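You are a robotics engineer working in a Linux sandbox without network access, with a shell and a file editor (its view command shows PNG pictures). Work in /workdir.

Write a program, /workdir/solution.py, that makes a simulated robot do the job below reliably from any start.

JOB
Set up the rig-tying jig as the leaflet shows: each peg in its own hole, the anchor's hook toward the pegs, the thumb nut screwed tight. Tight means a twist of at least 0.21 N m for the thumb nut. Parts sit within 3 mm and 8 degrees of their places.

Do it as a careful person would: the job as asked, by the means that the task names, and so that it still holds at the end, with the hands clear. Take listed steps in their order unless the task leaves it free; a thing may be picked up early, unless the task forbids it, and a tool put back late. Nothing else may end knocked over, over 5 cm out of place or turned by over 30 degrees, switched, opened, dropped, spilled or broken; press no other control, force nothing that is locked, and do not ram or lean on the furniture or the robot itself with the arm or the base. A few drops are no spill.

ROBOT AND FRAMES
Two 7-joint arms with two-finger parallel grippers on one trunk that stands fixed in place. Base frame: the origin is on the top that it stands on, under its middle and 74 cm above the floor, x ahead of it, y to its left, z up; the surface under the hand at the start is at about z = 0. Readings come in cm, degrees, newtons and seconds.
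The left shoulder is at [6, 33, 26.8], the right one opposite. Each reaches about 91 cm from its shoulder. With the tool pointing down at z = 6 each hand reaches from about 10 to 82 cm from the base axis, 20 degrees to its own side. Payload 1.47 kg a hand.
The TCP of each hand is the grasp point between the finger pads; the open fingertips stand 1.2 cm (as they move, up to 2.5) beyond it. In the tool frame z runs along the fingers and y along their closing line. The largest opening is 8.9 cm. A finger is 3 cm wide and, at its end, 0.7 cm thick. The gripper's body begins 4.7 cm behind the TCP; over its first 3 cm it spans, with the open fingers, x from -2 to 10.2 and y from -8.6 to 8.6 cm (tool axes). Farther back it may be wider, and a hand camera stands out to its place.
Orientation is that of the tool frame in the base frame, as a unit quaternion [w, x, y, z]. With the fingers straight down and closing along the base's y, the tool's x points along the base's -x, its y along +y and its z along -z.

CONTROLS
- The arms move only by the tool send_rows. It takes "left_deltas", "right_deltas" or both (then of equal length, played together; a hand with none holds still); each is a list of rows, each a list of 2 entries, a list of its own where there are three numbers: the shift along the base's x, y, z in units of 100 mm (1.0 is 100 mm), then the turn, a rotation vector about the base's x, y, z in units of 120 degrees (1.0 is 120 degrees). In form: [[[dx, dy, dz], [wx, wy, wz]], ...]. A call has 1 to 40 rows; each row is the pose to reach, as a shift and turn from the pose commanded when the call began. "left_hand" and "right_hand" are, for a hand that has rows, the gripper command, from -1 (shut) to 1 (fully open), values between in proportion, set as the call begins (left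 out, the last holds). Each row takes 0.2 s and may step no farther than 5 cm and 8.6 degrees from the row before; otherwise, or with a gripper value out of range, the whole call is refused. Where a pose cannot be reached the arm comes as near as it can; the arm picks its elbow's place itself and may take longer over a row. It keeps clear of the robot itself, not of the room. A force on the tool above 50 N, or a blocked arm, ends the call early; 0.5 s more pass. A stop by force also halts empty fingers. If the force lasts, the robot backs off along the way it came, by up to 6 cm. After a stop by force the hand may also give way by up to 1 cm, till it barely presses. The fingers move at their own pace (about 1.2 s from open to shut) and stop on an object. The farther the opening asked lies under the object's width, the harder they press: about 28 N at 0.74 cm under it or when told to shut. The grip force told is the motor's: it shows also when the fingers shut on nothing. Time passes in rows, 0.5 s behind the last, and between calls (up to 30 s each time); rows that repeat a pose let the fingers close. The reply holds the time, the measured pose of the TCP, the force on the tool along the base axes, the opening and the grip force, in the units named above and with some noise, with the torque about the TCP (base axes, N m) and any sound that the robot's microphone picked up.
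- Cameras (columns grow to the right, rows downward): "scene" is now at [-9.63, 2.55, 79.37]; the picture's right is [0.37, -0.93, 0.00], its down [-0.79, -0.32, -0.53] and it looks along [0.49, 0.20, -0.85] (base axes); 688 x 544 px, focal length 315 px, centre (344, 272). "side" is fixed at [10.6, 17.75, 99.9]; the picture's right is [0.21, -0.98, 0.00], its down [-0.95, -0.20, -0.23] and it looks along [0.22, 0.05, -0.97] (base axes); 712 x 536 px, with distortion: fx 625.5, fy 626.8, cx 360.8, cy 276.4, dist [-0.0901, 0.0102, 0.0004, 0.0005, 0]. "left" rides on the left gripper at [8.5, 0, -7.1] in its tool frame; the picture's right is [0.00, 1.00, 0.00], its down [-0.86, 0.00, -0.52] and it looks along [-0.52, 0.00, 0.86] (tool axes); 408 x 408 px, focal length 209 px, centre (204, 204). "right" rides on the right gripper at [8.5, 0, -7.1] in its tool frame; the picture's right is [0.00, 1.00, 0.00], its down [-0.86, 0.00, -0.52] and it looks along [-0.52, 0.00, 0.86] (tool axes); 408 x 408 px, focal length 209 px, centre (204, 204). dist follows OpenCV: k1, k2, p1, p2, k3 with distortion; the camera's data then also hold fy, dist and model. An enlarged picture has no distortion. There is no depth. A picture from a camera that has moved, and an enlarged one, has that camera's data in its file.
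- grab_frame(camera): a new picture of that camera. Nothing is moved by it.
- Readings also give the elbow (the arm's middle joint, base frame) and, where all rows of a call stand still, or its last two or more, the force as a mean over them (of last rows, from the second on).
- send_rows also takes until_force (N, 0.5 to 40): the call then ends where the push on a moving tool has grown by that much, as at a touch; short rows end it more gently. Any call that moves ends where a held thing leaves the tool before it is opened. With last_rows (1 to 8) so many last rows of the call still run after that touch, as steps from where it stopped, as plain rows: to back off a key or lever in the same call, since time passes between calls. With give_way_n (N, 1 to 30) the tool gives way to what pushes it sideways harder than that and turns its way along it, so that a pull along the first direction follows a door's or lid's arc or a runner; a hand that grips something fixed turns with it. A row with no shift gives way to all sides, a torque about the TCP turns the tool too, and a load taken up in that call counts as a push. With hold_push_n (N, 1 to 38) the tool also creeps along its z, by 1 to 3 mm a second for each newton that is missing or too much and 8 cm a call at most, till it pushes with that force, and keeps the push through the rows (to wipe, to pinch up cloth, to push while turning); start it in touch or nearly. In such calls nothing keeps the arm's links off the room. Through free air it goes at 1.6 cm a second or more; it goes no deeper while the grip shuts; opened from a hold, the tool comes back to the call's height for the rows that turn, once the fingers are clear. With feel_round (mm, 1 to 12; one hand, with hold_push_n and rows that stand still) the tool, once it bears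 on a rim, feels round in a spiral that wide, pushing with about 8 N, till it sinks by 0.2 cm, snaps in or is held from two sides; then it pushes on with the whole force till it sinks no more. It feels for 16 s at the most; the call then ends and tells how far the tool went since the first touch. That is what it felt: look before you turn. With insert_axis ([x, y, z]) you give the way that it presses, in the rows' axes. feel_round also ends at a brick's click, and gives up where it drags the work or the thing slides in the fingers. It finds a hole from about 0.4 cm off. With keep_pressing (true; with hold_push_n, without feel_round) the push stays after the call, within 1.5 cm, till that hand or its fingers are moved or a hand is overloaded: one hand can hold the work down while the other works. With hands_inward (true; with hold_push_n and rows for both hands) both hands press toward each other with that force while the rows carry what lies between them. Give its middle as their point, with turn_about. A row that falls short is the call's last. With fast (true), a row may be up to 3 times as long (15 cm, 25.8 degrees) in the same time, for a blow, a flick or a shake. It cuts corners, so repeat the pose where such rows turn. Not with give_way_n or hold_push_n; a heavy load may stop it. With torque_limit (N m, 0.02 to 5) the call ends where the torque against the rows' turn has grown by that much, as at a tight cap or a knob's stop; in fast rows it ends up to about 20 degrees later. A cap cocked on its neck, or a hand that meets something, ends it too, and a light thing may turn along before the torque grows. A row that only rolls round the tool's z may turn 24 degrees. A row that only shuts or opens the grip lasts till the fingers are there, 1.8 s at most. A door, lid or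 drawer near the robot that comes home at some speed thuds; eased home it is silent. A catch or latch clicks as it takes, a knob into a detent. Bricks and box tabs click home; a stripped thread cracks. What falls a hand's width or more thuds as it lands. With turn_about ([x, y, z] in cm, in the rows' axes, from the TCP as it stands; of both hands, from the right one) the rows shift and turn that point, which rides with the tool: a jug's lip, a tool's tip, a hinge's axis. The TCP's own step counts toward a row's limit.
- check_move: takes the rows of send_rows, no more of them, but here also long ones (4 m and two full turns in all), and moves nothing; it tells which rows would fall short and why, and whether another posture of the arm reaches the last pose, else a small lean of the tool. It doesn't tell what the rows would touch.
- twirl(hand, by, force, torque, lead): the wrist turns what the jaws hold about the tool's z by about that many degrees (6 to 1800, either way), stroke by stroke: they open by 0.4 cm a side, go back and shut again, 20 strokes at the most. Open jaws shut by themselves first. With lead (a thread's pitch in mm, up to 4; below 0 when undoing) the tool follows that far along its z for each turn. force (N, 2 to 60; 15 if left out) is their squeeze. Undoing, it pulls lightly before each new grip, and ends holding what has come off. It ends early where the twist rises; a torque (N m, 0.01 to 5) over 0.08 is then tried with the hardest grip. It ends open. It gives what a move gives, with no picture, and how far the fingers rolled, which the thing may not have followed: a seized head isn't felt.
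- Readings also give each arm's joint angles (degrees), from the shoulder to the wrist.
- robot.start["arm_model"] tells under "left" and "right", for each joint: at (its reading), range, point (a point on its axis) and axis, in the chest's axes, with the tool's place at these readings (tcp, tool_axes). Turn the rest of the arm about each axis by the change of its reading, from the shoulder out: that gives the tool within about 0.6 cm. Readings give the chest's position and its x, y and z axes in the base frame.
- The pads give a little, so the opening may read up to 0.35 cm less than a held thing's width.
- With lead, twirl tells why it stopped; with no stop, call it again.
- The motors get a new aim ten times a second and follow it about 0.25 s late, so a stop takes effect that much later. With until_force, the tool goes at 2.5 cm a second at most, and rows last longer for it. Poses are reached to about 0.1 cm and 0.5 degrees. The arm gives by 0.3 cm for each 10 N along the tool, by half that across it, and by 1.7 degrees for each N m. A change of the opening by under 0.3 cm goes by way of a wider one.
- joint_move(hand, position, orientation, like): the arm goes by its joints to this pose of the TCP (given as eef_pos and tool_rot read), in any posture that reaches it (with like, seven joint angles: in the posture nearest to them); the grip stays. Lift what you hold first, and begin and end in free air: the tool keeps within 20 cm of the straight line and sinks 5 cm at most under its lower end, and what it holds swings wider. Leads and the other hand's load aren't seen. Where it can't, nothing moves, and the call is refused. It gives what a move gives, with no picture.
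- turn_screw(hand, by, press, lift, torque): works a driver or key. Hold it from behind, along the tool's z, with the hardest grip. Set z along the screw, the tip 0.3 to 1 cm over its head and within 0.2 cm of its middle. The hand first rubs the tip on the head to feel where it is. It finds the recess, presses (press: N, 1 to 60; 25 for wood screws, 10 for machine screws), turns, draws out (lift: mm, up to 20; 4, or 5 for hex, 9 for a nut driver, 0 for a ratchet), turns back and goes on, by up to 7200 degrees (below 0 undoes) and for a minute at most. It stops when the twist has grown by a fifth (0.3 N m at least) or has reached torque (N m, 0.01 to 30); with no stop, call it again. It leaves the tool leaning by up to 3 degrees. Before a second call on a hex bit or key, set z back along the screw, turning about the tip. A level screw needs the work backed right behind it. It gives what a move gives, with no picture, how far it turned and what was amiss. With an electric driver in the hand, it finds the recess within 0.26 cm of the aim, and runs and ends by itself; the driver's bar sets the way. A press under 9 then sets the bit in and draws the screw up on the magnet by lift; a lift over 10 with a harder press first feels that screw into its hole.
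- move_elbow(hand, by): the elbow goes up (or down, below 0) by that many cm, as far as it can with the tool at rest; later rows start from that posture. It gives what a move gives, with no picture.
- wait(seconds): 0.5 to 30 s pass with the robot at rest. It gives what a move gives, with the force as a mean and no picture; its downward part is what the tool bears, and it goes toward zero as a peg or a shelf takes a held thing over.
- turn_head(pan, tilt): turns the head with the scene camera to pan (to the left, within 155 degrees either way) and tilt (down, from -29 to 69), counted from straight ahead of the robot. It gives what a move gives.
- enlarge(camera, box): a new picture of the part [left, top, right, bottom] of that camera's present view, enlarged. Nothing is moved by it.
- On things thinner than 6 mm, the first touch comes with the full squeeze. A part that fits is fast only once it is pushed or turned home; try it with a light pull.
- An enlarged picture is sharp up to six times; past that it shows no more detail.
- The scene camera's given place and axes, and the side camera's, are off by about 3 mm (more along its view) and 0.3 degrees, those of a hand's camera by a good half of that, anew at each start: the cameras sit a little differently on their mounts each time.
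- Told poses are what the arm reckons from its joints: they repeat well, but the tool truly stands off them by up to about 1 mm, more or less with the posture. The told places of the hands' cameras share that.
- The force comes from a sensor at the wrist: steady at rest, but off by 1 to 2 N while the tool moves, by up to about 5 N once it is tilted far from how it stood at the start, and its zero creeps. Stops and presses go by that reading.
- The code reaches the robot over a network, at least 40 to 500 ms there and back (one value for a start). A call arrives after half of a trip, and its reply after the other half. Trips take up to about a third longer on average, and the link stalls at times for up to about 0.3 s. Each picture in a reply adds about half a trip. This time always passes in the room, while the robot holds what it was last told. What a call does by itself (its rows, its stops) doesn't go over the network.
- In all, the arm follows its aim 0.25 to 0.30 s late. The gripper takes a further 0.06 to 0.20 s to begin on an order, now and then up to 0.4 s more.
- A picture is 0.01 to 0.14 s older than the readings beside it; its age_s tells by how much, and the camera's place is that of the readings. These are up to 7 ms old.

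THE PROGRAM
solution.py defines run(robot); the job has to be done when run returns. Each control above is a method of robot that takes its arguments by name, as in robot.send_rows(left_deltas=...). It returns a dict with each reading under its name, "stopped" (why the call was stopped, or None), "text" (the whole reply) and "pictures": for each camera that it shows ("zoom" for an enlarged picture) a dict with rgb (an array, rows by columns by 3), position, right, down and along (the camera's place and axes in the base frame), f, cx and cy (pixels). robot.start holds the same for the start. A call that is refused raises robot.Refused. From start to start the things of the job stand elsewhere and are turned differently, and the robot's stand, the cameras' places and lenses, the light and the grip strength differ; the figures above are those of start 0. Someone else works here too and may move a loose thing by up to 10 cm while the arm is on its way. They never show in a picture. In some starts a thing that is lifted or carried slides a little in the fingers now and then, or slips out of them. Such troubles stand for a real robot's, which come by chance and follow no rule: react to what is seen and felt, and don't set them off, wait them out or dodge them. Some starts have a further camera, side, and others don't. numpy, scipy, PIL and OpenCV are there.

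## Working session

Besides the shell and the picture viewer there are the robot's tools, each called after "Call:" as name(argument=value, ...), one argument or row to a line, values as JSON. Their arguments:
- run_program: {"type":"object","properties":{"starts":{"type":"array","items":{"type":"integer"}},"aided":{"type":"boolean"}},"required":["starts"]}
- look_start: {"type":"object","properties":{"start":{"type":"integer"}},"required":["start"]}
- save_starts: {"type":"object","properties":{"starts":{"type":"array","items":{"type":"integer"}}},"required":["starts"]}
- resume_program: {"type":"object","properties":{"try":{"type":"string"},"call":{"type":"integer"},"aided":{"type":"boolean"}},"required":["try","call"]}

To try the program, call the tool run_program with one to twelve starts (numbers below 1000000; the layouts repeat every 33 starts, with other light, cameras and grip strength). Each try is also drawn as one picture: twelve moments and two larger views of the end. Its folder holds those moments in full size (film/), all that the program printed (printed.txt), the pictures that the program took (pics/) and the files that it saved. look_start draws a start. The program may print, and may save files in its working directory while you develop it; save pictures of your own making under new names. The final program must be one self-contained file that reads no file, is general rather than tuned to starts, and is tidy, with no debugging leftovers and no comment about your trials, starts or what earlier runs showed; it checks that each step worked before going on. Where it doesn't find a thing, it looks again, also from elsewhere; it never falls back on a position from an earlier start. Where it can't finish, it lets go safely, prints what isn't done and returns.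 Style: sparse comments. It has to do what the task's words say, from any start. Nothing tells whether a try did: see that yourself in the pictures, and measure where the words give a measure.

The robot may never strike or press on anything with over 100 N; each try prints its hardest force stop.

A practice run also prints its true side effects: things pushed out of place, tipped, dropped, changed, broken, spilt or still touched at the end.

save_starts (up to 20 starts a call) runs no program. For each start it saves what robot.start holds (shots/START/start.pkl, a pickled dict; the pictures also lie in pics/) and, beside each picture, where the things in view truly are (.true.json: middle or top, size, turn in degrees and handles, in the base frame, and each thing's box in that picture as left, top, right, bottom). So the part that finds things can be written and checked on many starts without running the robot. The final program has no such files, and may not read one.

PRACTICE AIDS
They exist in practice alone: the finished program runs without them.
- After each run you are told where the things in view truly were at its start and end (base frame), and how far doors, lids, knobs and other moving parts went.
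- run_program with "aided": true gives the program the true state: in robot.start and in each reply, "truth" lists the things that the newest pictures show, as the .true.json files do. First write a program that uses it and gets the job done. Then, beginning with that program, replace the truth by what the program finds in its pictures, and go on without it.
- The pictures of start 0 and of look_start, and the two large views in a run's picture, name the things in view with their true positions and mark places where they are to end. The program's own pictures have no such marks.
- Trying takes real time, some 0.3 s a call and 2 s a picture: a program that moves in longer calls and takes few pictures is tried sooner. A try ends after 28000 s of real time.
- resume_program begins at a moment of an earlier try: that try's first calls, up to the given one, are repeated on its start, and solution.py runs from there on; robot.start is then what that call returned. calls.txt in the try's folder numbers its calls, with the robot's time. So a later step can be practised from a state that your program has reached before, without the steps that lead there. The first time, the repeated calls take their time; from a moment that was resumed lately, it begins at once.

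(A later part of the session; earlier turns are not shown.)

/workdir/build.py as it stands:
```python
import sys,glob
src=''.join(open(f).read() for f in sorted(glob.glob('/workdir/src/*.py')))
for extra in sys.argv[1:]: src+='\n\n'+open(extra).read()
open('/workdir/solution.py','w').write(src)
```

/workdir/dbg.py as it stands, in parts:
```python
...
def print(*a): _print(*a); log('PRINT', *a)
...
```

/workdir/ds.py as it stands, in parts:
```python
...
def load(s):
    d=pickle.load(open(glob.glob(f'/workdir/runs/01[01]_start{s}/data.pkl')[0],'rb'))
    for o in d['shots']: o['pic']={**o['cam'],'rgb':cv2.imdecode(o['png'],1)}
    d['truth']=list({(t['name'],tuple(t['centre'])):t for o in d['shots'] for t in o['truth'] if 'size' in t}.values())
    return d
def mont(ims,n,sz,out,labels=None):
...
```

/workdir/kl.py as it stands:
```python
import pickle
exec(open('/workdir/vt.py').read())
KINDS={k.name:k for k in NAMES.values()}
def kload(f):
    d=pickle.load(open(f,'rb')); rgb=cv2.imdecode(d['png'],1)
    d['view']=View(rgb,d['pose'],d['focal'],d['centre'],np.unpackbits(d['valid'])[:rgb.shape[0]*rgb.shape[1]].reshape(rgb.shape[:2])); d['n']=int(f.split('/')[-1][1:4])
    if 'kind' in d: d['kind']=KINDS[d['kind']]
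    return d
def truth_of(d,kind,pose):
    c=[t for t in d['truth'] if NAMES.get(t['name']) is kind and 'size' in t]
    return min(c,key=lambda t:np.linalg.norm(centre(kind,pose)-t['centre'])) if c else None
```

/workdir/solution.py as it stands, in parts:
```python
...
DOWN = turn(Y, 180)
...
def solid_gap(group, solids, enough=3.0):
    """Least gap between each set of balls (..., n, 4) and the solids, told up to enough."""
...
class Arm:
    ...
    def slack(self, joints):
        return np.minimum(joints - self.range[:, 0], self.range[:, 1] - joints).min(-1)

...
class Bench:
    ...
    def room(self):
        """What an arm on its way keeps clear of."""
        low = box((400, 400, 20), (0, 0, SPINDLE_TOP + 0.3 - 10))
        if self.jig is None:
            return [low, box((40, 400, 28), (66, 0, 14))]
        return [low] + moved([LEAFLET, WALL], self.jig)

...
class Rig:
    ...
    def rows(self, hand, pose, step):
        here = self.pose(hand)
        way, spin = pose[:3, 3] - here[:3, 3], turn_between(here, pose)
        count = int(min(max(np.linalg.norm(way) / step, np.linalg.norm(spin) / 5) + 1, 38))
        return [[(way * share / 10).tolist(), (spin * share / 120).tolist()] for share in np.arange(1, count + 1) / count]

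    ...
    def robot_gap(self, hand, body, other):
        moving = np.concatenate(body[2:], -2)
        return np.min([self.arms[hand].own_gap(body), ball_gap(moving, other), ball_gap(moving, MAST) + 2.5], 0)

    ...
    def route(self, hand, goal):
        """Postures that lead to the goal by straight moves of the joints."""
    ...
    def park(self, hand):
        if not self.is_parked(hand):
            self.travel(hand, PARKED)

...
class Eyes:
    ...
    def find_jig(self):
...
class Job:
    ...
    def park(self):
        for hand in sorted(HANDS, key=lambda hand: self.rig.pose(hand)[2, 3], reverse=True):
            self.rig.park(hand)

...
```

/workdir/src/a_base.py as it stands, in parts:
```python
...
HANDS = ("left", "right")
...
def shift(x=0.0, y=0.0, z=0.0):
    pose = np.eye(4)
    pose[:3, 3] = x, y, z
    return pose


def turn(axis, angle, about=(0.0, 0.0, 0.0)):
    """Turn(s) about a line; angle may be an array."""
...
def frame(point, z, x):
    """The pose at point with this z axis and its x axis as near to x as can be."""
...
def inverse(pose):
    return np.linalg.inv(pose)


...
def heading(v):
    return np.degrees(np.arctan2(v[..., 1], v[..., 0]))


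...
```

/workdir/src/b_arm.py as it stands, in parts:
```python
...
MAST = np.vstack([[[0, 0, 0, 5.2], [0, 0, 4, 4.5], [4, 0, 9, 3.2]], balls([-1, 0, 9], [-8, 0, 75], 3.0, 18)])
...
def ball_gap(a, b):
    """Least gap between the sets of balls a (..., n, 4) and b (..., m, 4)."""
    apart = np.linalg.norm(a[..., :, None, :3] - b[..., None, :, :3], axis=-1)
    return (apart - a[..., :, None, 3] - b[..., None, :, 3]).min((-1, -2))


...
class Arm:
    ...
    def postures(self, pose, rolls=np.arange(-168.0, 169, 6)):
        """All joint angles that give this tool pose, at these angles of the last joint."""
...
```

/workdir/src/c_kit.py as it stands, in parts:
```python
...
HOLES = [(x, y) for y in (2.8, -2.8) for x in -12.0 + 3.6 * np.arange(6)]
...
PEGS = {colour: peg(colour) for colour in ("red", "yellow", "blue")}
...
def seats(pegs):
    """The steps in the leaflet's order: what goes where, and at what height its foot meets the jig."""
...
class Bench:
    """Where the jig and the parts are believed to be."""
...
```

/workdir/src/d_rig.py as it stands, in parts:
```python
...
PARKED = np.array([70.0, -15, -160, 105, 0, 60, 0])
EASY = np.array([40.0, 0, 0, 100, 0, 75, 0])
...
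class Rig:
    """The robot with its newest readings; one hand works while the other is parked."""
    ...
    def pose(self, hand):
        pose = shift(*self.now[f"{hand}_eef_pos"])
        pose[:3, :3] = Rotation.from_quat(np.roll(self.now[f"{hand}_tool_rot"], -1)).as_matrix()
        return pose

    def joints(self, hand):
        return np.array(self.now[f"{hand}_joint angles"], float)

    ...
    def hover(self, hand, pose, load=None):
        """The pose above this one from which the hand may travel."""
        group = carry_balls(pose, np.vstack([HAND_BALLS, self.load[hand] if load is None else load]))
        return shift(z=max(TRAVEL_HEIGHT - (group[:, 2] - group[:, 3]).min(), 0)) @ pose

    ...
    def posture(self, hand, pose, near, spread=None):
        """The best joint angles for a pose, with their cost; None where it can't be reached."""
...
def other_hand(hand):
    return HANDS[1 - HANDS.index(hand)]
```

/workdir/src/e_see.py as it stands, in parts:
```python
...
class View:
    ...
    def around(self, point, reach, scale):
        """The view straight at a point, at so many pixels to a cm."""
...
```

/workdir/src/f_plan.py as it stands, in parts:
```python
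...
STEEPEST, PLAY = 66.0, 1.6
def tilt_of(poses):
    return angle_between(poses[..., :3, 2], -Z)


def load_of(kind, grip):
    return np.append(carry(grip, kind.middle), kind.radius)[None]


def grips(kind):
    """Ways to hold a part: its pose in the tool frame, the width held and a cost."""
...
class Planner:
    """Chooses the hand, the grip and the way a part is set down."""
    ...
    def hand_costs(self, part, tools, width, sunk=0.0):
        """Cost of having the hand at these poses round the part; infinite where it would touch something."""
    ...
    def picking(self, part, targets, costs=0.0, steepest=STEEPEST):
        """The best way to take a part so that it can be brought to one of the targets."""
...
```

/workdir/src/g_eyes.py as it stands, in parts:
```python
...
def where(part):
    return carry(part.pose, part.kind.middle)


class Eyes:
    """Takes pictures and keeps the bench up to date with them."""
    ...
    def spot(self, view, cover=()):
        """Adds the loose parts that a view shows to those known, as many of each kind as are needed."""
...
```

```bash
cd /workdir && grep -v "jig_here\|^.\{11\}    [a-z ]* at \[" runs/012_start2/log.txt | cut -c1-180 | sed -n '12,125p' | grep -v "in_hand\|taken,\|inserted"
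```

```text
  69   133    send_rows {'until_force': 6} stopped: stopped in row 24 (left hand): the force on the tool changed pos [30.24 38.85  6.45] F [-0.2  0.3  0.7] []
  72   136   check anchor home True lift -0.12 at [30.26 38.2   4.  ] tilt 0 yaw -89 ERR [ 0.06  0.1  -0.1 ] (tilt 0 yaw -90.0) sc 8.6 e 0.80 p 0.48 #9
  72   136 FILL guide 0
  72   136  plan 0.3s guide  None
  72   136  plan 3.3s guide stopover left cost 13.7 tilt 0 -> 0 w 1.6 tcp [16.39 54.1   2.82]
  75   144   refresh guide at [16.87 54.78  0.78] tilt 90 yaw -31 ERR [ 0.07  0.08 -0.02] (tilt 90 yaw -159.0) sc 20.0 e 0.83 p 0.89 #10
  78   153    send_rows {'until_force': 6} stopped: stopped in row 32 (left hand): the force on the tool changed pos [16.43 54.12  3.47] F [-1.3 -0.4  0. ] []
  78   153 PRINT Trying again: the fingers met something on their way to the guide.
  79   155 FILL guide 1
  79   155  plan 0.3s guide  None
  79   155  plan 2.9s guide stopover left cost 13.5 tilt 0 -> 0 w 1.6 tcp [16.44 54.15  2.82]
  82   163   refresh guide at [16.87 54.74  0.78] tilt 90 yaw -126 ERR [ 0.07  0.04 -0.02] (tilt 90 yaw -159.0) sc 20.0 e 0.85 p 0.91 #11
  85   172    send_rows {'until_force': 6} stopped: stopped in row 32 (left hand): the force on the tool changed pos [16.45 54.11  3.55] F [-1.1 -0.4  1.6] []
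  85   172 PRINT Trying again: the fingers met something on their way to the guide.
  86   174 FILL guide 2
  86   174  plan 0.0s guide  None
  86   174  plan 1.8s guide stopover left cost 14.2 tilt 30 -> 30 w 1.6 tcp [16.85 54.71  3.18]
  89   179   refresh guide at [16.89 54.75  0.78] tilt 90 yaw -125 ERR [ 0.09  0.05 -0.02] (tilt 90 yaw -159.0) sc 18.2 e 0.84 p 0.92 #12
  94   189   closed guide moved [-0.08  0.04  0.04] [ 0.2 -0.  -0.1] at [16.9  54.64  0.78] tilt 90 yaw 139 ERR [-0.   -0.06 -0.02] (tilt 90 yaw 161.0) sc 9.0 e 0.81 p 0.69 #13
 102   207    send_rows {'until_force': 3} stopped: stopped in row 21 (left hand): the force on the tool changed pos [42.84  8.09  4.37] F [ 0.  -0.1  0.4] []
 104   210 FILL guide 3
 104   210  plan 0.0s guide  None
 104   210  plan 2.2s guide stopover left cost 6.3 tilt 45 -> 45 w 1.6 tcp [41.97  8.82  4.13]
 108   218   refresh guide at [42.84  8.09  2.07] tilt 86 yaw -50 ERR [ 0.04 -0.01  0.07] (tilt 90 yaw 133.0) sc 14.5 e 0.79 p 0.72 #16
 113   228   closed guide moved [ 0.02 -0.05  0.02] [-0.3  0.1  0.1] at [42.88  8.1   2.07] tilt 86 yaw 131 ERR [ 0.08 -0.    0.07] (tilt 90 yaw 22.0) sc 13.1 e 0.78 p 0.65 #17
 116   230 TROUBLE in joint_move joint_move was refused (it found no way there; nothing moved)
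 116   230 PRINT Trying again: joint_move was refused (it found no way there; nothing moved).
 117   230 TROUBLE in joint_move joint_move was refused (it found no way there; nothing moved)
 118   238    send_rows {'until_force': 4} stopped: stopped in row 29 (left hand): the force on the tool changed pos [42.28  8.64  4.33] F [-0.3  0.   1.2] []
 120   241 FILL guide 4
 124   247   check guide home False lift 0.70 at [30.29 13.45  5.23] tilt 0 yaw -89 ERR [-12.51   5.35   3.23] (tilt 90 yaw 132.0) sc -6.4 e 0.09 p 0.18 #19
 132   253 spot 8.1s #20 eye [-9.27  0.02 79.12] missing []
 132   253  plan 0.0s guide  None
 132   253  plan 3.6s guide stopover right cost 6.7 tilt 45 -> 45 w 1.6 tcp [42.08  8.92  4.13]
 136   275   refresh guide at [42.9   8.18  1.98] tilt 90 yaw 65 ERR [ 0.1   0.08 -0.02] (tilt 90 yaw 132.0) sc 14.3 e 0.72 p 0.73 #21
 141   285   closed guide moved [-0.01 -0.   -0.01] [-0.5 -0.1  0.5] at [42.91  8.21  1.98] tilt 90 yaw -170 ERR [ 0.01  0.11 -0.02] (tilt 90 yaw -140.0) sc 14.6 e 0.78 p 0.71 #22
 149   301    send_rows {'until_force': 3} stopped: stopped in row 18 (right hand): the force on the tool change pos [35.2  -2.35  4.82] F [3.3 1.  0.5] []
 151   304 FILL guide 5
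 151   304  plan 0.3s guide  right cost 0.6 tilt 0 -> 0 w 1.6 tcp [33.67 -3.88  5.74]
 154   307   refresh guide at [33.66 -3.7   3.73] tilt 0 yaw -134 ERR [-0.04  0.1  -0.07] (tilt 0 yaw -134.0) sc 16.2 e 0.87 p 0.91 #25
 159   316   closed guide moved [-0.03 -0.08  0.  ] [-0.8 -0.2  0. ] at [33.61 -3.7   3.73] tilt 1 yaw -134 ERR [-0.09  0.1  -0.07] (tilt 1 yaw -134.0) sc 6.5 e 0.77 p 0.23 #26
 169   330    send_rows {'until_force': 6} stopped: stopped in row 13 (right hand): the force on the tool change pos [30.3  13.46  7.58] F [-0.4 -0.8  0. ] []
 170   333    send_rows {'hold_push_n': 9} stopped: stopped in row 2 (right hand): it sank and bears again, or i pos [30.28 13.36  6.45] F [-0.4  0.1  0.9] []
 173   336   check guide home True lift -0.03 at [30.2 13.5  4.5] tilt 1 yaw -90 ERR [ 0.   0.1 -0. ] (tilt 0 yaw -90.0) sc 9.0 e 0.84 p 0.42 #30
 173   336 FILL red peg 0
 173   336  plan 0.5s red peg  None
 173   336  plan 1.1s red peg stopover None
 173   336 PRINT Trying again: the red peg can't be taken where it lies.
 173   336 FILL red peg 1
 173   336  plan 2.0s red peg  right cost 2.0 tilt 15 -> 15 w 1.4 tcp [15.88 17.25  4.7 ]
 176   344   refresh red peg at [15.67 16.99  2.23] tilt 0 yaw -0 ERR [-0.03  0.09 -0.07] (tilt 0 yaw 19.0) sc 10.4 e 0.78 p 0.88 #31
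 181   353   closed red peg moved [-0.   -0.04  0.  ] [ 0.8 -0.  -0.2] at [15.62 17.03  2.23] tilt 1 yaw -132 ERR [ 0.02  0.03 -0.07] (tilt 0 yaw 20.0) sc 5.2 e 0.59 p 0.40 #32
 194   372    send_rows {'until_force': 6} stopped: stopped in row 24 (right hand): the force on the tool change pos [33.18 34.94  6.76] F [ 2.  -0.6  0.2] []
 197   375   check red peg home True lift -0.08 at [32.93 35.17  4.15] tilt 0 yaw -90 ERR [-0.07  0.17 -0.05] (tilt 0 yaw -72.0) sc 7.6 e 0.69 p 0.84 #36
 197   375 FILL blue peg 0
 197   375  plan 1.4s blue peg  left cost 2.4 tilt 0 -> 0 w 1.4 tcp [47.88 46.06  5.94]
 205   392   refresh blue peg at [47.99 46.03  3.43] tilt 0 yaw 0 ERR [ 0.09  0.03 -0.07] (tilt 0 yaw -55.0) sc 9.9 e 0.82 p 0.88 #37
 210   401   closed blue peg moved [-0.01  0.02  0.  ] [-0.3 -0.1  0. ] at [47.98 46.03  3.43] tilt 0 yaw -163 ERR [ 0.08  0.03 -0.07] (tilt 0 yaw -55.0) sc 5.9 e 0.63 p 0.45 #38
 214   407 TROUBLE in joint_move joint_move was refused (it found no way there; nothing moved)
 214   407 PRINT Trying again: joint_move was refused (it found no way there; nothing moved).
 219   420    send_rows {'until_force': 3} stopped: stopped in row 20 (left hand): the force on the tool changed pos [33.61 -3.86  5.94] F [-0.1 -0.2  0.5] []
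 221   423 FILL blue peg 1
 221   423  plan 2.3s blue peg  left cost 1.6 tilt 0 -> 0 w 1.4 tcp [36.19 57.75  4.74]
 224   429   refresh blue peg at [36.27 57.71  2.23] tilt 0 yaw -0 ERR [ 0.07  0.01 -0.07] (tilt 0 yaw -107.0) sc 9.9 e 0.85 p 0.80 #41
 229   438   closed blue peg moved [-0.01  0.05  0.  ] [ 0.4 -0.  -0. ] at [36.29 57.68  2.23] tilt 0 yaw -136 ERR [ 0.09 -0.02 -0.07] (tilt 0 yaw -107.0) sc 5.5 e 0.67 p 0.35 #42
 233   444 TROUBLE in joint_move joint_move was refused (it found no way there; nothing moved)
 233   444 PRINT Trying again: joint_move was refused (it found no way there; nothing moved).
 238   456    send_rows {'until_force': 3} stopped: stopped in row 21 (left hand): the force on the tool changed pos [42.7  -3.87  5.97] F [0.3 0.3 0.5] []
 240   460 FILL blue peg 2
 240   460  plan 2.0s blue peg  left cost 1.3 tilt 0 -> 0 w 1.4 tcp [33.67 -3.88  5.94]
 243   464   refresh blue peg at [33.65 -3.83  3.43] tilt 0 yaw -0 ERR [ 0.05 -0.03 -0.07] (tilt 0 yaw -132.0) sc 10.5 e 0.83 p 0.93 #45
 248   473   closed blue peg moved [-0.01  0.01  0.  ] [-0.2 -0.1  0. ] at [33.65 -3.81  3.43] tilt 0 yaw 120 ERR [ 0.05 -0.01 -0.07] (tilt 1 yaw -132.0) sc 6.0 e 0.64 p 0.42 #46
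 252   478 TROUBLE in joint_move joint_move was refused (it found no way there; nothing moved)
 252   478 PRINT Trying again: joint_move was refused (it found no way there; nothing moved).
 257   490    send_rows {'until_force': 3} stopped: stopped in row 20 (left hand): the force on the tool changed pos [33.69 -3.96  5.85] F [-0.1  0.   0.5] []
 259   493 FILL blue peg 3
 259   493  plan 2.0s blue peg  left cost 1.3 tilt 0 -> 0 w 1.4 tcp [33.67 -3.88  5.94]
 262   497   refresh blue peg at [33.71 -3.91  3.43] tilt 0 yaw -0 ERR [ 0.01 -0.01 -0.07] (tilt 0 yaw -133.0) sc 10.6 e 0.84 p 0.93 #49
 267   506   closed blue peg moved [ 0.   -0.02  0.  ] [-0.2 -0.   0. ] at [33.73 -3.91  3.43] tilt 0 yaw 120 ERR [ 0.03 -0.01 -0.07] (tilt 1 yaw -132.0) sc 5.8 e 0.62 p 0.44 #50
 271   511 TROUBLE in joint_move joint_move was refused (it found no way there; nothing moved)
 271   511 PRINT Trying again: joint_move was refused (it found no way there; nothing moved).
```

```bash
cd /workdir && cat > km.py <<'E'
import sys
exec(open('/workdir/kl.py').read())
# usage: run n x y reach ...
ims=[];L=[]
for spec in sys.argv[1:]:
    run,n,*rest=spec.split(','); f=glob.glob(f'/workdir/runs/{run}/k{int(n):03d}_*')[0]; d=kload(f); v=d['view']
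    if rest: x,y,r=map(float,rest); v=v.around(np.array([x,y,1.5]),r,180/r)
    ims.append((255*(v.rgb/255.)**.75).astype('u1')); L.append(spec)
ds.mont(ims,min(4,len(ims)),360,'v/a.png',L)
E
grep -h "spot \|can't be" runs/012_start{9,13,17}/log.txt | cut -c1-150 | awk '!s[$3 $4 $6 $7 $8 $9 $10 $11]++' | head -20; grep -h "anchor at" runs/012_start9/log.txt | head -3; grep -h "blue peg at" runs/012_start1[37]/log.txt | grep -v "closed\|hand\|refresh"| head -8;  python km.py 012_start2,10 012_start9,1,18.3,39.2,7 012_start17,1,24.1,23,7 012_start13,2
```

```text
  44    60 spot 14.0s #1 eye [-9.28  0.08 78.98] missing ['thumb nut']
  48    83 spot 6.2s #2 eye [25.12 11.52 25.49] missing []
  48    83 PRINT Trying again: the anchor can't be taken where it lies.
  61    99 spot 12.8s #4 eye [-9.28  0.08 78.98] missing []
  75   127 spot 12.6s #6 eye [-9.28  0.08 78.98] missing []
  89   155 spot 13.2s #8 eye [-9.28  0.08 78.98] missing []
 103   184 spot 13.8s #10 eye [-9.28  0.08 78.98] missing []
 131   243 spot 14.9s #14 eye [-9.28  0.08 78.98] missing []
 145   274 spot 14.2s #16 eye [-9.28  0.08 78.98] missing []
 159   304 spot 14.0s #18 eye [-9.28  0.08 78.98] missing []
  39    56 spot 11.7s #1 eye [-9.21 -0.09 79.1 ] missing []
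 115   179 PRINT Trying again: the blue peg can't be taken where it lies.
 168   251 spot 4.6s #34 eye [-9.21 -0.09 79.1 ] missing []
 180   273 spot 4.9s #36 eye [-9.21 -0.09 79.1 ] missing []
 192   296 spot 4.8s #38 eye [-9.21 -0.09 79.1 ] missing []
 204   317 spot 4.3s #40 eye [-9.21 -0.09 79.1 ] missing []
 228   357 spot 4.2s #44 eye [-9.21 -0.09 79.1 ] missing []
 240   376 spot 4.4s #46 eye [-9.21 -0.09 79.1 ] missing []
 252   398 spot 3.6s #48 eye [-9.21 -0.09 79.1 ] missing []
 264   417 spot 3.8s #50 eye [-9.21 -0.09 79.1 ] missing []
  44    60     anchor at [18.33 39.08  2.14] tilt 180 yaw -62 ERR [ 0.03 -0.12 -0.06] (tilt 180 yaw -65.0) sc 12.9 e 0.68 p 0.74
  61    99     anchor at [18.33 39.08  2.14] tilt 180 yaw -62 ERR [ 0.03 -0.12 -0.06] (tilt 180 yaw -65.0) sc 12.8 e 0.68 p 0.74
  75   127     anchor at [18.33 39.08  2.14] tilt 180 yaw -62 ERR [ 0.03 -0.12 -0.06] (tilt 180 yaw -65.0) sc 13.1 e 0.69 p 0.74
  39    56     blue peg at [16.74 29.57  0.7 ] tilt 90 yaw 38 ERR [ 0.04 -0.03 -0.  ] (tilt 90 yaw -52.0) sc 12.0 e 0.74 p 0.82
  39    56     blue peg at [43.46 25.03  3.43] tilt 0 yaw -0 ERR [-0.04 -0.07 -0.07] (tilt 0 yaw 136.0) sc 11.7 e 0.79 p 0.91
 168   251     blue peg at [16.74 29.57  0.7 ] tilt 90 yaw 38 ERR [ 0.04 -0.03 -0.  ] (tilt 90 yaw -52.0) sc 11.9 e 0.74 p 0.82
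 180   273     blue peg at [16.74 29.57  0.7 ] tilt 90 yaw 38 ERR [ 0.04 -0.03 -0.  ] (tilt 90 yaw -52.0) sc 12.0 e 0.74 p 0.82
 192   296     blue peg at [16.74 29.57  0.7 ] tilt 90 yaw 38 ERR [ 0.04 -0.03 -0.  ] (tilt 90 yaw -52.0) sc 12.0 e 0.74 p 0.82
 204   317     blue peg at [16.74 29.57  0.7 ] tilt 90 yaw 38 ERR [ 0.04 -0.03 -0.  ] (tilt 90 yaw -52.0) sc 11.8 e 0.74 p 0.82
 216   338     blue peg at [16.74 29.57  0.7 ] tilt 90 yaw 38 ERR [ 0.04 -0.03 -0.  ] (tilt 90 yaw -52.0) sc 11.9 e 0.74 p 0.82
 228   357     blue peg at [16.74 29.57  0.7 ] tilt 90 yaw 38 ERR [ 0.04 -0.03 -0.  ] (tilt 90 yaw -52.0) sc 11.8 e 0.74 p 0.83
```

View /workdir/v/a.png

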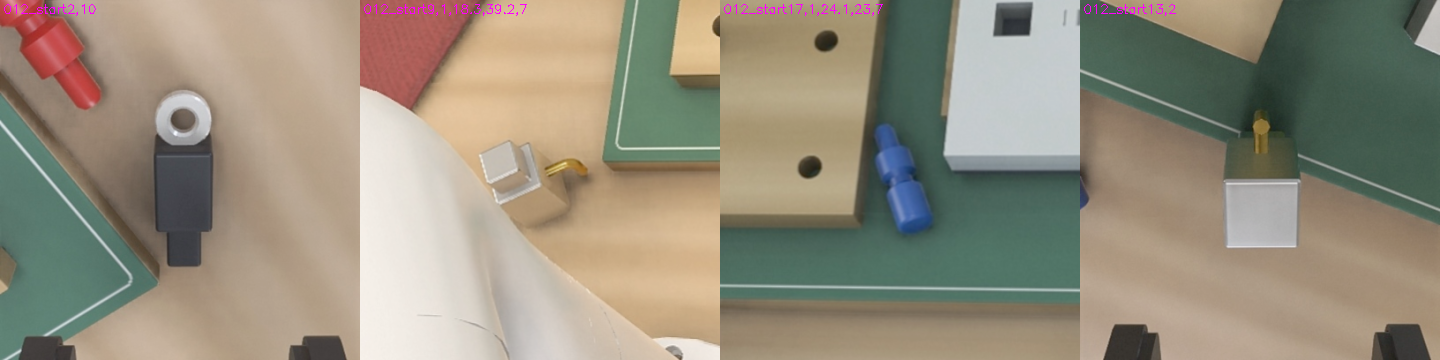

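```bash
cd /workdir && cat > pl.py <<'E'
import sys,os
exec(open('/workdir/kl.py').read())
PEGPLAN={HOLES[0]:'red',HOLES[3]:'yellow',HOLES[5]:'red',HOLES[7]:'blue',HOLES[10]:'blue'}
class R: start=pickle.load(open('/workdir/shots/2/start.pkl','rb'))
def world(run):
    bench=Bench(); bench.seats=seats(PEGPLAN); rig=Rig(R,bench); eyes=Eyes(rig,bench)
    for h in HANDS: rig.now[h+'_joint angles']=PARKED
    cache=f'/workdir/runs/{run}/world.pkl'
    if not os.path.exists(cache):
        for f in sorted(glob.glob(f'/workdir/runs/{run}/k*'))[:5]:
            if 'spot' not in f: break
            d=kload(f); bench.jig=d['jig']; eyes.spot(d['view'],d['cover'])
        pickle.dump((bench.jig,[(p.kind.name,p.pose) for p in bench.loose]),open(cache,'wb'))
    bench.jig,L=pickle.load(open(cache,'rb')); bench.loose=[SimpleNamespace(kind=KINDS[k],pose=p,score=9,edges=.8,paint=.8) for k,p in L]
    return bench,rig,eyes,Planner(rig,bench)
def nearest_part(bench,x,y): return min(bench.loose,key=lambda p:np.hypot(*(where(p)[:2]-[x,y])))
E
cat > t_why.py <<'E'
exec(open('/workdir/pl.py').read())
for run,x,y in (('012_start9',18.3,39.2),('012_start13',16.7,29.6),('012_start17',24.1,23),('012_start2',17.5,49.3),('012_start2',16.9,38.6)):
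    bench,rig,eyes,pl=world(run); part=nearest_part(bench,x,y); kind=part.kind
    print(run,kind.name,where(part),'axis',part.pose[:3,2])
    poses=(frame(part.pose[:3, 3], part.pose[:3, 2], [0.01, 0, 1]) if kind.round else part.pose)@kind.twins
    stat={}
    for grip,width,cost in grips(kind):
        tools=poses@inverse(grip); tools=tools[(np.abs(tools[:,2,1])<.1)&(tilt_of(tools)<STEEPEST)]
        if not len(tools): continue
        c=pl.hand_costs(part,tools,width)
        for t,ci in zip(tools,c):
            key=(int(round(tilt_of(t)/5)*5),int(round(heading(t[:3,2])/5)*5) if tilt_of(t)>3 else 0,int(round(heading(t[:3,0])/5)*5),width); s=stat.setdefault(key,[0,0,None]); s[0]+=1
            if ci<np.inf:
                s[1]+=1
                if s[2] is None: s[2]=[(rig.posture(h,t,EASY) is not None, rig.posture(h,rig.hover(h,t,load_of(kind,grip)),EASY) is not None, len(rig.arms[h].postures(t))) for h in HANDS]
    for k,s in sorted(stat.items()):
        if s[1]: print('   tilt %d toward %d x %d w %.1f'%k,s[0],s[1],' '.join('%d%d/%d'%q for q in s[2]))
E
python t_why.py
```

```text
012_start9 anchor [18.03 39.66  2.14] axis [ 0.  0. -1.]
   tilt 0 toward 0 x -60 w 2.0 4 3 01/57 00/0
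   tilt 0 toward 0 x 120 w 2.0 4 3 01/57 00/0
   tilt 30 toward -60 x -60 w 2.0 20 6 11/70 00/0
   tilt 30 toward -60 x 120 w 2.0 20 6 11/71 00/0
   tilt 30 toward 120 x -60 w 2.0 20 6 11/64 10/30
   tilt 30 toward 120 x 120 w 2.0 20 6 11/64 10/30
   tilt 60 toward -60 x -60 w 2.0 20 5 11/83 00/0
012_start13 blue peg [16.74 29.56  0.7 ] axis [-0.79 -0.61  0.  ]
   tilt 0 toward 0 x -140 w 1.4 25 10 00/52 00/28
   tilt 0 toward 0 x 40 w 1.4 25 10 00/46 00/28
   tilt 15 toward 40 x -140 w 1.4 25 3 00/41 00/28
   tilt 15 toward 40 x 40 w 1.4 25 3 00/43 00/28
   tilt 30 toward -145 x -140 w 1.4 25 2 00/78 00/0
   tilt 30 toward -145 x 40 w 1.4 25 2 01/80 00/0
   tilt 30 toward 40 x -140 w 1.4 25 2 00/58 00/76
   tilt 30 toward 40 x 40 w 1.4 25 2 00/63 00/76
   tilt 45 toward 40 x -140 w 1.4 25 2 00/58 00/96
   tilt 45 toward 40 x 40 w 1.4 25 2 00/63 00/96
   tilt 60 toward -140 x -140 w 1.4 25 1 01/90 00/0
   tilt 60 toward 40 x 35 w 1.4 25 1 00/88 00/106
012_start17 blue peg [24.1  22.93  1.9 ] axis [-0.92 -0.4   0.  ]
012_start2 red peg [17.54 49.29  0.7 ] axis [-0.02 -1.   -0.  ]
012_start2 yellow peg [16.96 38.76  0.7 ] axis [-0.97  0.23  0.  ]
   tilt 0 toward 0 x -15 w 1.4 25 10 00/49 00/0
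   tilt 0 toward 0 x 165 w 1.4 25 10 00/55 00/0
   tilt 15 toward -15 x -15 w 1.4 25 3 00/34 00/0
   tilt 15 toward -15 x 165 w 1.4 25 3 00/34 00/0
   tilt 30 toward -15 x -15 w 1.4 25 2 00/45 00/0
   tilt 30 toward -15 x 165 w 1.4 25 2 00/40 00/0
   tilt 30 toward 165 x -15 w 1.4 25 2 11/90 00/0
   tilt 30 toward 165 x 165 w 1.4 25 2 11/89 00/0
   tilt 45 toward -15 x -15 w 1.4 25 2 00/58 00/0
   tilt 45 toward -15 x 165 w 1.4 25 2 00/52 00/0
   tilt 60 toward -15 x -15 w 1.4 25 1 00/90 00/0
```

```bash
cd /workdir && cat > t_why2.py <<'E'
exec(open('/workdir/pl.py').read())
bench,rig,eyes,pl=world('012_start2')
def parts(arm,hand,q):
    body=arm.body(q); trunk=np.concatenate(body[:3],-2); moving=np.concatenate(body[2:],-2)
    g=[ball_gap(np.concatenate(body[5:], -2), trunk), ball_gap(np.concatenate(body[6:], -2), body[3]),ball_gap(body[7], body[4]), ball_gap(np.concatenate(body[3:5], -2), np.concatenate(body[:2], -2)),ball_gap(body[7][..., 1:, :], body[5]) , ball_gap(body[2][..., 2:, :], body[0])]
    return np.array(g+[ball_gap(moving,rig.parked[other_hand(hand)]),ball_gap(moving,MAST)])
bench.seats[0].filled=bench.seats[1].filled=bench.seats[2].filled=True
for xy in ((33.67,-3.88),(36.2,57.7),(47.9,46)):
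    part=SimpleNamespace(kind=PEGS['blue'],pose=shift(*xy,1.2)); seat=bench.seats[3]
    p=pl.picking(part,bench.jig@seat.pose@part.kind.twins)
    arm=rig.arms[p.hand]; print(p.hand,p.joints.round(),p.place.joints.round(),p.place.above[:3,3],parts(arm,p.hand,p.place.joints))
    path=np.linspace(p.joints,p.place.joints,7); print(parts(arm,p.hand,path).min(1), arm.pose(path)[:,:3,3].T)
for hand in HANDS:
  for yaw in (40,-140):
    t=frame([16.7,29.6,3],-Z,turn(Z,yaw)[:3,0]); arm=rig.arms[hand]; q=arm.postures(t); g=parts(arm,hand,q); i=(g+np.array([0,0,0,0,1.5,1.5,0,2.5])[:,None]).min(0).argmax(); print(hand,yaw,q[i].round(),g[:,i])
print(rig.arms['left'].range.T)
E
python t_why2.py; grep -h "check_move\|short" runs/00[4-7]*/log.txt runs/00[4-7]*/printed.txt 2>/dev/null | grep -i "short" | cut -c1-330 | awk '{k=$0; gsub(/[-0-9.]+/,"",k)} !s[k]++' | head -8
```

```text
right [ 33.  -6.  14. 139.   2.  47.   0.] [  71.   49.    1.   60.   -1.   72. -138.] [27.4  31.53 14.05] [26.17 26.76 19.41 12.2   7.34  8.    6.5  10.04]
[15.72 26.66 19.41 12.19  7.34  8.    6.5  10.04] [[33.67 34.83 35.26 34.85 33.47 31.02 27.4 ]
 [-3.88  2.9   9.45 15.7  21.56 26.89 31.53]
 [14.05 15.7  16.63 16.85 16.42 15.44 14.05]]
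left [-38.  -9.  -2. 140.  -0.  49.  66.] [  77.  -31.  -54.  147.  150.  -56. -120.] [27.4  31.53 15.2 ] [ 7.55 18.06 10.82 12.24  7.44  8.53 51.35 23.2 ]
[ 7.55 18.06 10.82 12.2   7.39  8.53 45.36 17.73] [[36.2  47.84 53.54 53.79 49.59 40.74 27.4 ]
 [57.7  52.59 49.52 48.03 45.36 39.36 31.52]
 [15.2  20.98 27.07 28.79 24.71 18.16 15.2 ]]
['right hand out of reach, approached as far as the arm can: row 6 (row 6: the arm would meet the other arm; short by 1.5 cm and 0.0 degrees)']
["right hand out of reach, approached as far as the arm can: row 5 (row 5: the arm would meet the robot's body; short by 0.9 cm and 0.0 degrees)"]
['left hand out of reach, approached as far as the arm can: row 8 (row 8: joint 2, 4 at its end (1 is at the shoulder); short by 1.4 cm and 0.0 degrees)']
["left hand out of reach, approached as far as the arm can: row 10 (row 10: the arm would meet the robot's body; short by 1.3 cm and 0.0 degrees)"]Traceback (most recent call last):
  File "/workdir/t_why2.py", line 11, in <module>
    arm=rig.arms[p.hand]; print(p.hand,p.joints.round(),p.place.joints.round(),p.place.above[:3,3],parts(arm,p.hand,p.place.joints))
                 ^^^^^^
AttributeError: 'NoneType' object has no attribute 'hand'
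```

```bash
cd /workdir && cat > p_lim.py <<'E'
import pickle
def run(robot):
    job=Job(robot); rig=job.rig; job.park(); job.eyes.find_jig(); out=[]
    rng=np.random.default_rng(int(abs(robot.start['left_eef_pos'][0]*1000+robot.start['right_eef_pos'][1]*77)))
    def jm(hand,q):
        arm=rig.arms[hand]; pose=arm.pose(q); q0=rig.joints(hand)
        try: r=robot.joint_move(hand=hand,position=pose[:3,3].tolist(),like=q.tolist(),orientation=np.roll(Rotation.from_matrix(pose[:3,:3]).as_quat(),1).tolist()); rig.now=r; res=r['stopped'] or 'ok'
        except robot.Refused as e: res='REF '+str(e)
        out.append(dict(hand=hand,q0=q0,q=q,res=res,q1=rig.joints(hand),other=rig.joints(other_hand(hand)))); return not res.startswith('REF')
    def swing(hand,q,depth=0):
        path=rig.arms[hand].pose(np.linspace(rig.joints(hand),q,9)); points=path[:,:3,3]
        bend=np.linalg.norm(points-np.linspace(points[0],points[-1],9),axis=1).max()
        if bend>14 or points[:,2].min()<points[[0,-1],2].min()-3.5:
            return swing(hand,(rig.joints(hand)+q)/2) and swing(hand,q)
        if jm(hand,q): return True
        far=q
        for i in range(3):
            mid=(rig.joints(hand)+far)/2
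            if not jm(hand,mid): far=mid
        return jm(hand,q)
    for hand in ('left','right'):
        arm=rig.arms[hand]; n=0; t0=rig.now['t']
        while rig.now['t']-t0<(330 if hand=='left' else 170):
            p=np.array([rng.uniform(13,30),rng.uniform(18,50) if hand=='left' else rng.uniform(-25,42),3])
            tool=turn(turn(Z,rng.uniform(0,360))[:3,0],rng.choice([0,0,15,30,45]))@turn(Z,rng.uniform(0,360))@DOWN; tool[:3,3]=p
            if abs(tool[2,1])>.2: continue
            above=rig.hover(hand,tool); Q=arm.postures(above)
            if not len(Q): continue
            body=arm.body(Q); gap=rig.robot_gap(hand,body,rig.parked[other_hand(hand)]); clear=solid_gap(np.concatenate(body[2:7],-2),rig.bench.room())
            ok=(gap>-1.5)&(clear>1)&(arm.slack(Q)>3)
            if not ok.any(): continue
            cost=np.abs(Q-EASY)@[0,0,4,0,2,0,0]/1000+rng.uniform(0,1,len(Q))+np.maximum(3-gap,0)*.15
            q=Q[np.where(ok,cost,9e9).argmin()]
            if hand=='right' and gap[np.where(ok,cost,9e9).argmin()]>6 and rng.random()<.8: continue
            try: route=rig.route(hand,q)
            except Trouble: continue
            if all(swing(hand,s) for s in route):
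                r=robot.check_move(**{f'{hand}_deltas':rig.rows(hand,tool,1.0)})
                out.append(dict(hand=hand,check=r['text'],q=rig.joints(hand),tool=tool,above=rig.pose(hand),other=rig.joints(other_hand(hand))))
            pickle.dump(out,open('lim.pkl','wb'))
        try: rig.park(hand)
        except Trouble as e: print(e); break
    print(len(out))
E
python build.py p_lim.py && python -c "exec(open('/workdir/solution.py').read())"
```

```text
(no output)
```

Call:
run_program(
  starts=[1,3,4,6],
  aided=true,
)

```text
start 1: the program ran to its end; ended at 533 s after 374 calls; force stops 0; side effects: none; picture: runs/013_start1/film.png
truly, at the start (base frame, cm): red peg middle [38.3, 9.4, 3.5], turned 36.0 degrees; blue peg middle [43.1, 27.6, 3.5], turned -102.0 degrees; yellow peg middle [19.7, 30.3, 3.5], turned -103.0 degrees; blue peg middle [39.1, 40.1, 2.3], turned -35.0 degrees; red peg middle [44.9, 8.0, 3.5], turned 125.0 degrees; hook anchor middle [20.1, 17.3, 3.4], turned -28.0 degrees; line guide middle [23.5, 35.5, 3.8], turned 17.0 degrees; felt pad middle [24.7, -20.5, 2.3], turned -90.0 degrees; leader spool middle [45.9, 1.9, 2.3], turned -8.0 degrees; brake disc middle [42.2, -4.0, 2.2], turned -90.0 degrees; thumb nut middle [31.2, -27.5, 2.0], turned -92.0 degrees; green peg middle [29.7, 32.0, 3.6], turned -90.0 degrees; jig base middle [30.2, 3.0, 4.2], turned -90.0 degrees; jig kit board middle [35.2, 3.0, 1.3], turned -90.0 degrees; jig leaflet middle [62.7, 3.0, 13.3], turned -90.0 degrees; yellow reel cloth middle [62.4, 33.5, 1.4], its own corners [[54.8, 42.9, 0.1], [53.9, 26.5, 0.1], [68.3, 25.3, 0.1], [69.6, 43.9, 0.1]], 37% lying open
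truly, at the end (base frame, cm): red peg middle [38.3, 9.4, 3.5], turned 36.0 degrees; blue peg middle [43.1, 27.6, 3.5], turned -102.0 degrees; yellow peg middle [19.7, 30.3, 3.5], turned -103.0 degrees; blue peg middle [39.1, 40.1, 2.3], turned -35.0 degrees; red peg middle [44.9, 8.0, 3.5], turned 125.0 degrees; hook anchor middle [20.1, 17.3, 3.4], turned -28.0 degrees; line guide middle [23.5, 35.5, 3.8], turned 17.0 degrees; felt pad middle [24.7, -20.5, 2.3], turned -90.0 degrees; leader spool middle [45.9, 1.9, 2.3], turned -8.0 degrees; brake disc middle [42.2, -4.0, 2.2], turned -90.0 degrees; thumb nut middle [31.2, -27.5, 2.0], turned -92.0 degrees; red boot sock middle [17.7, 54.4, 0.5], its own corners (two of the hem, then the upper outer ends) [[35.7, 50.1, 0.8], [18.3, 62.8, 0.3], [-1.6, 52.8, 0.3], [2.0, 46.5, 1.2]], the middle of its top edge [20.5, 53.3, 0.6], 100% lying open; red boot sock middle [17.7, 48.1, 0.3], its own corners (two of the hem, then the upper outer ends) [[35.8, 43.8, 0.6], [18.3, 56.5, 0.1], [-1.8, 46.6, 0.2], [2.0, 40.0, 0.6]], the middle of its top edge [20.5, 47.0, 0.2], 100% lying open
360

start 3: the program ran to its end; ended at 527 s after 357 calls; force stops 0; side effects: none; picture: runs/013_start3/film.png
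truly, at the start (base frame, cm): red peg middle [17.2, 20.4, 2.3], turned 105.0 degrees; blue peg middle [42.6, 17.3, 3.5], turned -173.0 degrees; yellow peg middle [20.7, 28.8, 3.5], turned -36.0 degrees; blue peg middle [38.7, 15.7, 3.5], turned 24.0 degrees; red peg middle [48.0, 29.9, 3.5], turned -19.0 degrees; hook anchor middle [49.7, 3.2, 3.4], turned -98.0 degrees; line guide middle [14.4, 13.9, 2.6], turned 150.0 degrees; felt pad middle [24.7, -10.5, 2.3], turned -90.0 degrees; leader spool middle [38.5, -20.6, 2.3], turned -75.0 degrees; brake disc middle [42.2, 6.0, 2.2], turned -90.0 degrees; thumb nut middle [39.4, -4.5, 2.0], turned -61.0 degrees; jig leaflet middle [62.7, 13.0, 13.3], turned -90.0 degrees; green peg middle [29.7, 42.0, 3.6], turned -90.0 degrees; jig base middle [30.2, 13.0, 4.2], turned -90.0 degrees; jig kit board middle [35.2, 13.0, 1.3], turned -90.0 degrees; yellow reel cloth middle [62.4, 43.4, 1.4], its own corners [[54.8, 52.9, 0.1], [53.9, 36.5, 0.1], [68.3, 35.3, 0.1], [69.6, 53.9, 0.1]], 37% lying open
truly, at the end (base frame, cm): red peg middle [17.2, 20.4, 2.3], turned 105.0 degrees; blue peg middle [42.6, 17.3, 3.5], turned -173.0 degrees; yellow peg middle [20.7, 28.8, 3.5], turned -36.0 degrees; blue peg middle [38.7, 15.7, 3.5], turned 24.0 degrees; red peg middle [48.0, 29.9, 3.5], turned -19.0 degrees; hook anchor middle [49.7, 3.2, 3.4], turned -98.0 degrees; line guide middle [14.4, 13.9, 2.6], turned 150.0 degrees; felt pad middle [24.7, -10.5, 2.3], turned -90.0 degrees; leader spool middle [38.5, -20.6, 2.3], turned -75.0 degrees; brake disc middle [42.2, 6.0, 2.2], turned -90.0 degrees; thumb nut middle [39.4, -4.5, 2.0], turned -61.0 degrees; red boot sock middle [17.7, 64.4, 0.5], its own corners (two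 of the hem, then the upper outer ends) [[35.8, 60.0, 0.8], [18.4, 72.8, 0.3], [-1.6, 62.8, 0.3], [2.0, 56.5, 1.2]], the middle of its top edge [20.5, 63.3, 0.6], 100% lying open; red boot sock middle [17.7, 58.1, 0.3], its own corners (two of the hem, then the upper outer ends) [[35.8, 53.7, 0.6], [18.3, 66.5, 0.1], [-1.7, 56.6, 0.2], [2.0, 50.0, 0.6]], the middle of its top edge [20.5, 56.9, 0.2], 100% lying open
344

start 4: the program ran to its end; ended at 532 s after 285 calls; force stops 0; side effects: none; picture: runs/013_start4/film.png
truly, at the start (base frame, cm): red peg middle [23.8, 33.1, 3.5], turned 12.0 degrees; blue peg middle [39.0, 31.2, 3.5], turned -158.0 degrees; yellow peg middle [17.6, 48.0, 2.3], turned -42.0 degrees; blue peg middle [39.6, 9.7, 3.5], turned 165.0 degrees; red peg middle [38.8, 42.6, 3.5], turned 74.0 degrees; hook anchor middle [44.5, 36.7, 3.4], turned -142.0 degrees; line guide middle [47.2, 24.2, 3.8], turned 33.0 degrees; felt pad middle [24.7, -10.5, 2.3], turned -90.0 degrees; leader spool middle [44.3, -14.4, 2.3], turned -127.0 degrees; brake disc middle [42.2, 6.0, 2.2], turned -90.0 degrees; thumb nut middle [20.5, 5.6, 2.0], turned 42.0 degrees; green peg middle [29.7, 42.0, 3.6], turned -90.0 degrees; jig leaflet middle [63.0, 13.1, 13.3], turned -89.0 degrees; green bait towel middle [51.9, 63.0, 1.6], its own corners [[40.9, 54.4, 1.2], [62.0, 55.2, 0.3], [59.9, 73.2, 0.6], [43.4, 69.9, 3.9]], 37% lying open; jig base middle [30.2, 13.0, 4.2], turned -90.0 degrees; jig kit board middle [35.2, 13.0, 1.3], turned -90.0 degrees
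truly, at the end (base frame, cm): red peg middle [23.8, 33.1, 3.5], turned 12.0 degrees; blue peg middle [39.0, 31.2, 3.5], turned -158.0 degrees; yellow peg middle [17.6, 48.0, 2.3], turned -42.0 degrees; blue peg middle [39.6, 9.7, 3.5], turned 165.0 degrees; red peg middle [38.8, 42.6, 3.5], turned 74.0 degrees; hook anchor middle [44.5, 36.7, 3.4], turned -142.0 degrees; line guide middle [47.2, 24.2, 3.8], turned 33.0 degrees; felt pad middle [24.7, -10.5, 2.3], turned -90.0 degrees; leader spool middle [44.3, -14.4, 2.3], turned -127.0 degrees; brake disc middle [42.2, 6.0, 2.2], turned -90.0 degrees; thumb nut middle [20.5, 5.6, 2.0], turned 42.0 degrees; red boot sock middle [17.7, 64.4, 0.5], its own corners (two of the hem, then the upper outer ends) [[35.8, 60.0, 0.8], [18.4, 72.8, 0.3], [-1.6, 62.8, 0.3], [2.0, 56.5, 1.2]], the middle of its top edge [20.5, 63.3, 0.6], 100% lying open; red boot sock middle [17.7, 58.1, 0.3], its own corners (two of the hem, then the upper outer ends) [[35.8, 53.7, 0.6], [18.3, 66.5, 0.1], [-1.7, 56.6, 0.2], [2.0, 50.0, 0.6]], the middle of its top edge [20.5, 56.9, 0.2], 100% lying open
273

start 6: the program ran to its end; ended at 535 s after 306 calls; force stops 0; side effects: none; picture: runs/013_start6/film.png
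truly, at the start (base frame, cm): red peg middle [47.2, 10.3, 3.5], turned 56.0 degrees; blue peg middle [47.8, 29.8, 3.5], turned -47.0 degrees; yellow peg middle [39.2, 10.7, 3.5], turned 16.0 degrees; blue peg middle [20.8, 6.0, 3.5], turned 149.0 degrees; red peg middle [19.7, 1.1, 3.5], turned -57.0 degrees; hook anchor middle [47.2, 23.5, 3.4], turned 65.0 degrees; line guide middle [48.2, -17.1, 3.8], turned -128.0 degrees; felt pad middle [24.7, -20.5, 2.3], turned -90.0 degrees; leader spool middle [41.9, 5.4, 2.3], turned 89.0 degrees; brake disc middle [42.2, -4.0, 2.2], turned -90.0 degrees; thumb nut middle [49.4, -11.0, 2.0], turned -63.0 degrees; jig leaflet middle [62.7, 3.0, 13.3], turned -90.0 degrees; jig base middle [30.2, 3.0, 4.2], turned -90.0 degrees; jig kit board middle [35.2, 3.0, 1.3], turned -90.0 degrees; green peg middle [29.7, 32.0, 3.6], turned -90.0 degrees
truly, at the end (base frame, cm): red peg middle [47.2, 10.3, 3.5], turned 56.0 degrees; blue peg middle [47.8, 29.8, 3.5], turned -47.0 degrees; yellow peg middle [39.2, 10.7, 3.5], turned 16.0 degrees; blue peg middle [20.8, 6.0, 3.5], turned 149.0 degrees; red peg middle [19.7, 1.1, 3.5], turned -57.0 degrees; hook anchor middle [47.2, 23.5, 3.4], turned 65.0 degrees; line guide middle [48.2, -17.1, 3.8], turned -128.0 degrees; felt pad middle [24.7, -20.5, 2.3], turned -90.0 degrees; leader spool middle [41.9, 5.4, 2.3], turned 89.0 degrees; brake disc middle [42.2, -4.0, 2.2], turned -90.0 degrees; thumb nut middle [49.4, -11.0, 2.0], turned -63.0 degrees; red boot sock middle [17.7, 54.4, 0.5], its own corners (two of the hem, then the upper outer ends) [[35.7, 50.1, 0.8], [18.3, 62.8, 0.3], [-1.6, 52.8, 0.3], [2.0, 46.5, 1.2]], the middle of its top edge [20.5, 53.3, 0.6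], 100% lying open; red boot sock middle [17.7, 48.1, 0.3], its own corners (two of the hem, then the upper outer ends) [[35.8, 43.8, 0.6], [18.3, 56.5, 0.1], [-1.8, 46.6, 0.2], [2.0, 40.0, 0.6]], the middle of its top edge [20.5, 47.0, 0.2], 100% lying open
291
```

```bash
cd /workdir && cat > t_lim.py <<'E'
exec(open('/workdir/pl.py').read())
import collections,re
bench,rig,eyes,pl=world('012_start9')
O=[o for f in sorted(glob.glob('runs/013_*/lim.pkl')) for o in pickle.load(open(f,'rb'))]
def pairs(hand,q,other):
    arm=rig.arms[hand]; body=arm.body(q); ob=rig.arms[other_hand(hand)].body(other); g={}
    for i in range(8):
        for j in range(i-2): g[f'{i}-{j}']=ball_gap(body[i],body[j])
        if i>=2:
            g[f'{i}-M']=ball_gap(body[i],MAST); g[f'{i}-O']=ball_gap(body[i],np.vstack(ob))
    return g
def least(hand,q,other,n=2):
    g=pairs(hand,q,other); return ' '.join('%s:%.1f'%(k,g[k]) for k in sorted(g,key=g.get)[:n])
J=[o for o in O if 'res' in o]
if __name__=='__main__':
    print(rig.arms['left'].range.T); print(collections.Counter(o['res'] for o in J))
    print('posture mismatch',sum(np.abs(o['q1']-o['q']).max()>15 for o in J if o['res']=='ok'))
    for o in J:
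        o['gap']=float(rig.robot_gap(o['hand'],rig.arms[o['hand']].body(o['q']),np.vstack(rig.arms[other_hand(o['hand'])].body(o['other']))))
    for lo,hi in zip([-9,-1,0,1,2,3,4,5,6,8,12],[-1,0,1,2,3,4,5,6,8,12,99]):
        S=[o for o in J if lo<=o['gap']<hi]; print(lo,hi,len(S),'refused',sum(o['res']!='ok' for o in S))
    n=0
    for o in J:
        if o['res']!='ok' and o['gap']>2.5 and np.abs(o['q']-o['q0']).max()<25 and n<28:
            n+=1; print(o['hand'][0],o['q'].round(),'d %.0f'%np.abs(o['q']-o['q0']).max(),rig.arms[o['hand']].pose(o['q'])[:3,3].round(),least(o['hand'],o['q'],o['other'],3),o['res'][4:24])
E
python t_lim.py
```

```text
[[-175. -116. -175.   -3. -175.  -95. -175.]
 [ 175.  118.  175.  181.  175.  178.  175.]]
Counter({'ok': 765, 'REF it found no way there; nothing moved': 180})
posture mismatch 1
-9 -1 24 refused 24
-1 0 53 refused 50
0 1 64 refused 52
1 2 60 refused 29
2 3 81 refused 20
3 4 102 refused 5
4 5 93 refused 0
5 6 118 refused 0
6 8 139 refused 0
8 12 211 refused 0
12 99 0 refused 0
l [-21. -37. -52. 164.  -8.  84.  24.] d 5 [14. 40. 12.] 7-0:2.6 7-1:4.8 5-2:9.3 it found no way ther
l [  4. -56.  -5. 178.  21.  76.  60.] d 3 [18. 24. 12.] 7-0:3.5 7-1:3.6 5-1:3.6 it found no way ther
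l [  4. -97. -28. 174. -31.  93. 115.] d 22 [20. 41. 19.] 7-1:2.6 5-2:6.4 7-0:6.7 it found no way ther
l [  8. -93. -17. 171. -21.  87. 110.] d 11 [23. 38. 22.] 7-1:3.3 5-2:7.1 7-2:7.1 it found no way ther
l [  85. -102.  -84.  161.  -42.  108.   96.] d 19 [14. 24. 12.] 7-1:3.1 7-0:3.6 5-2:10.1 it found no way ther
```

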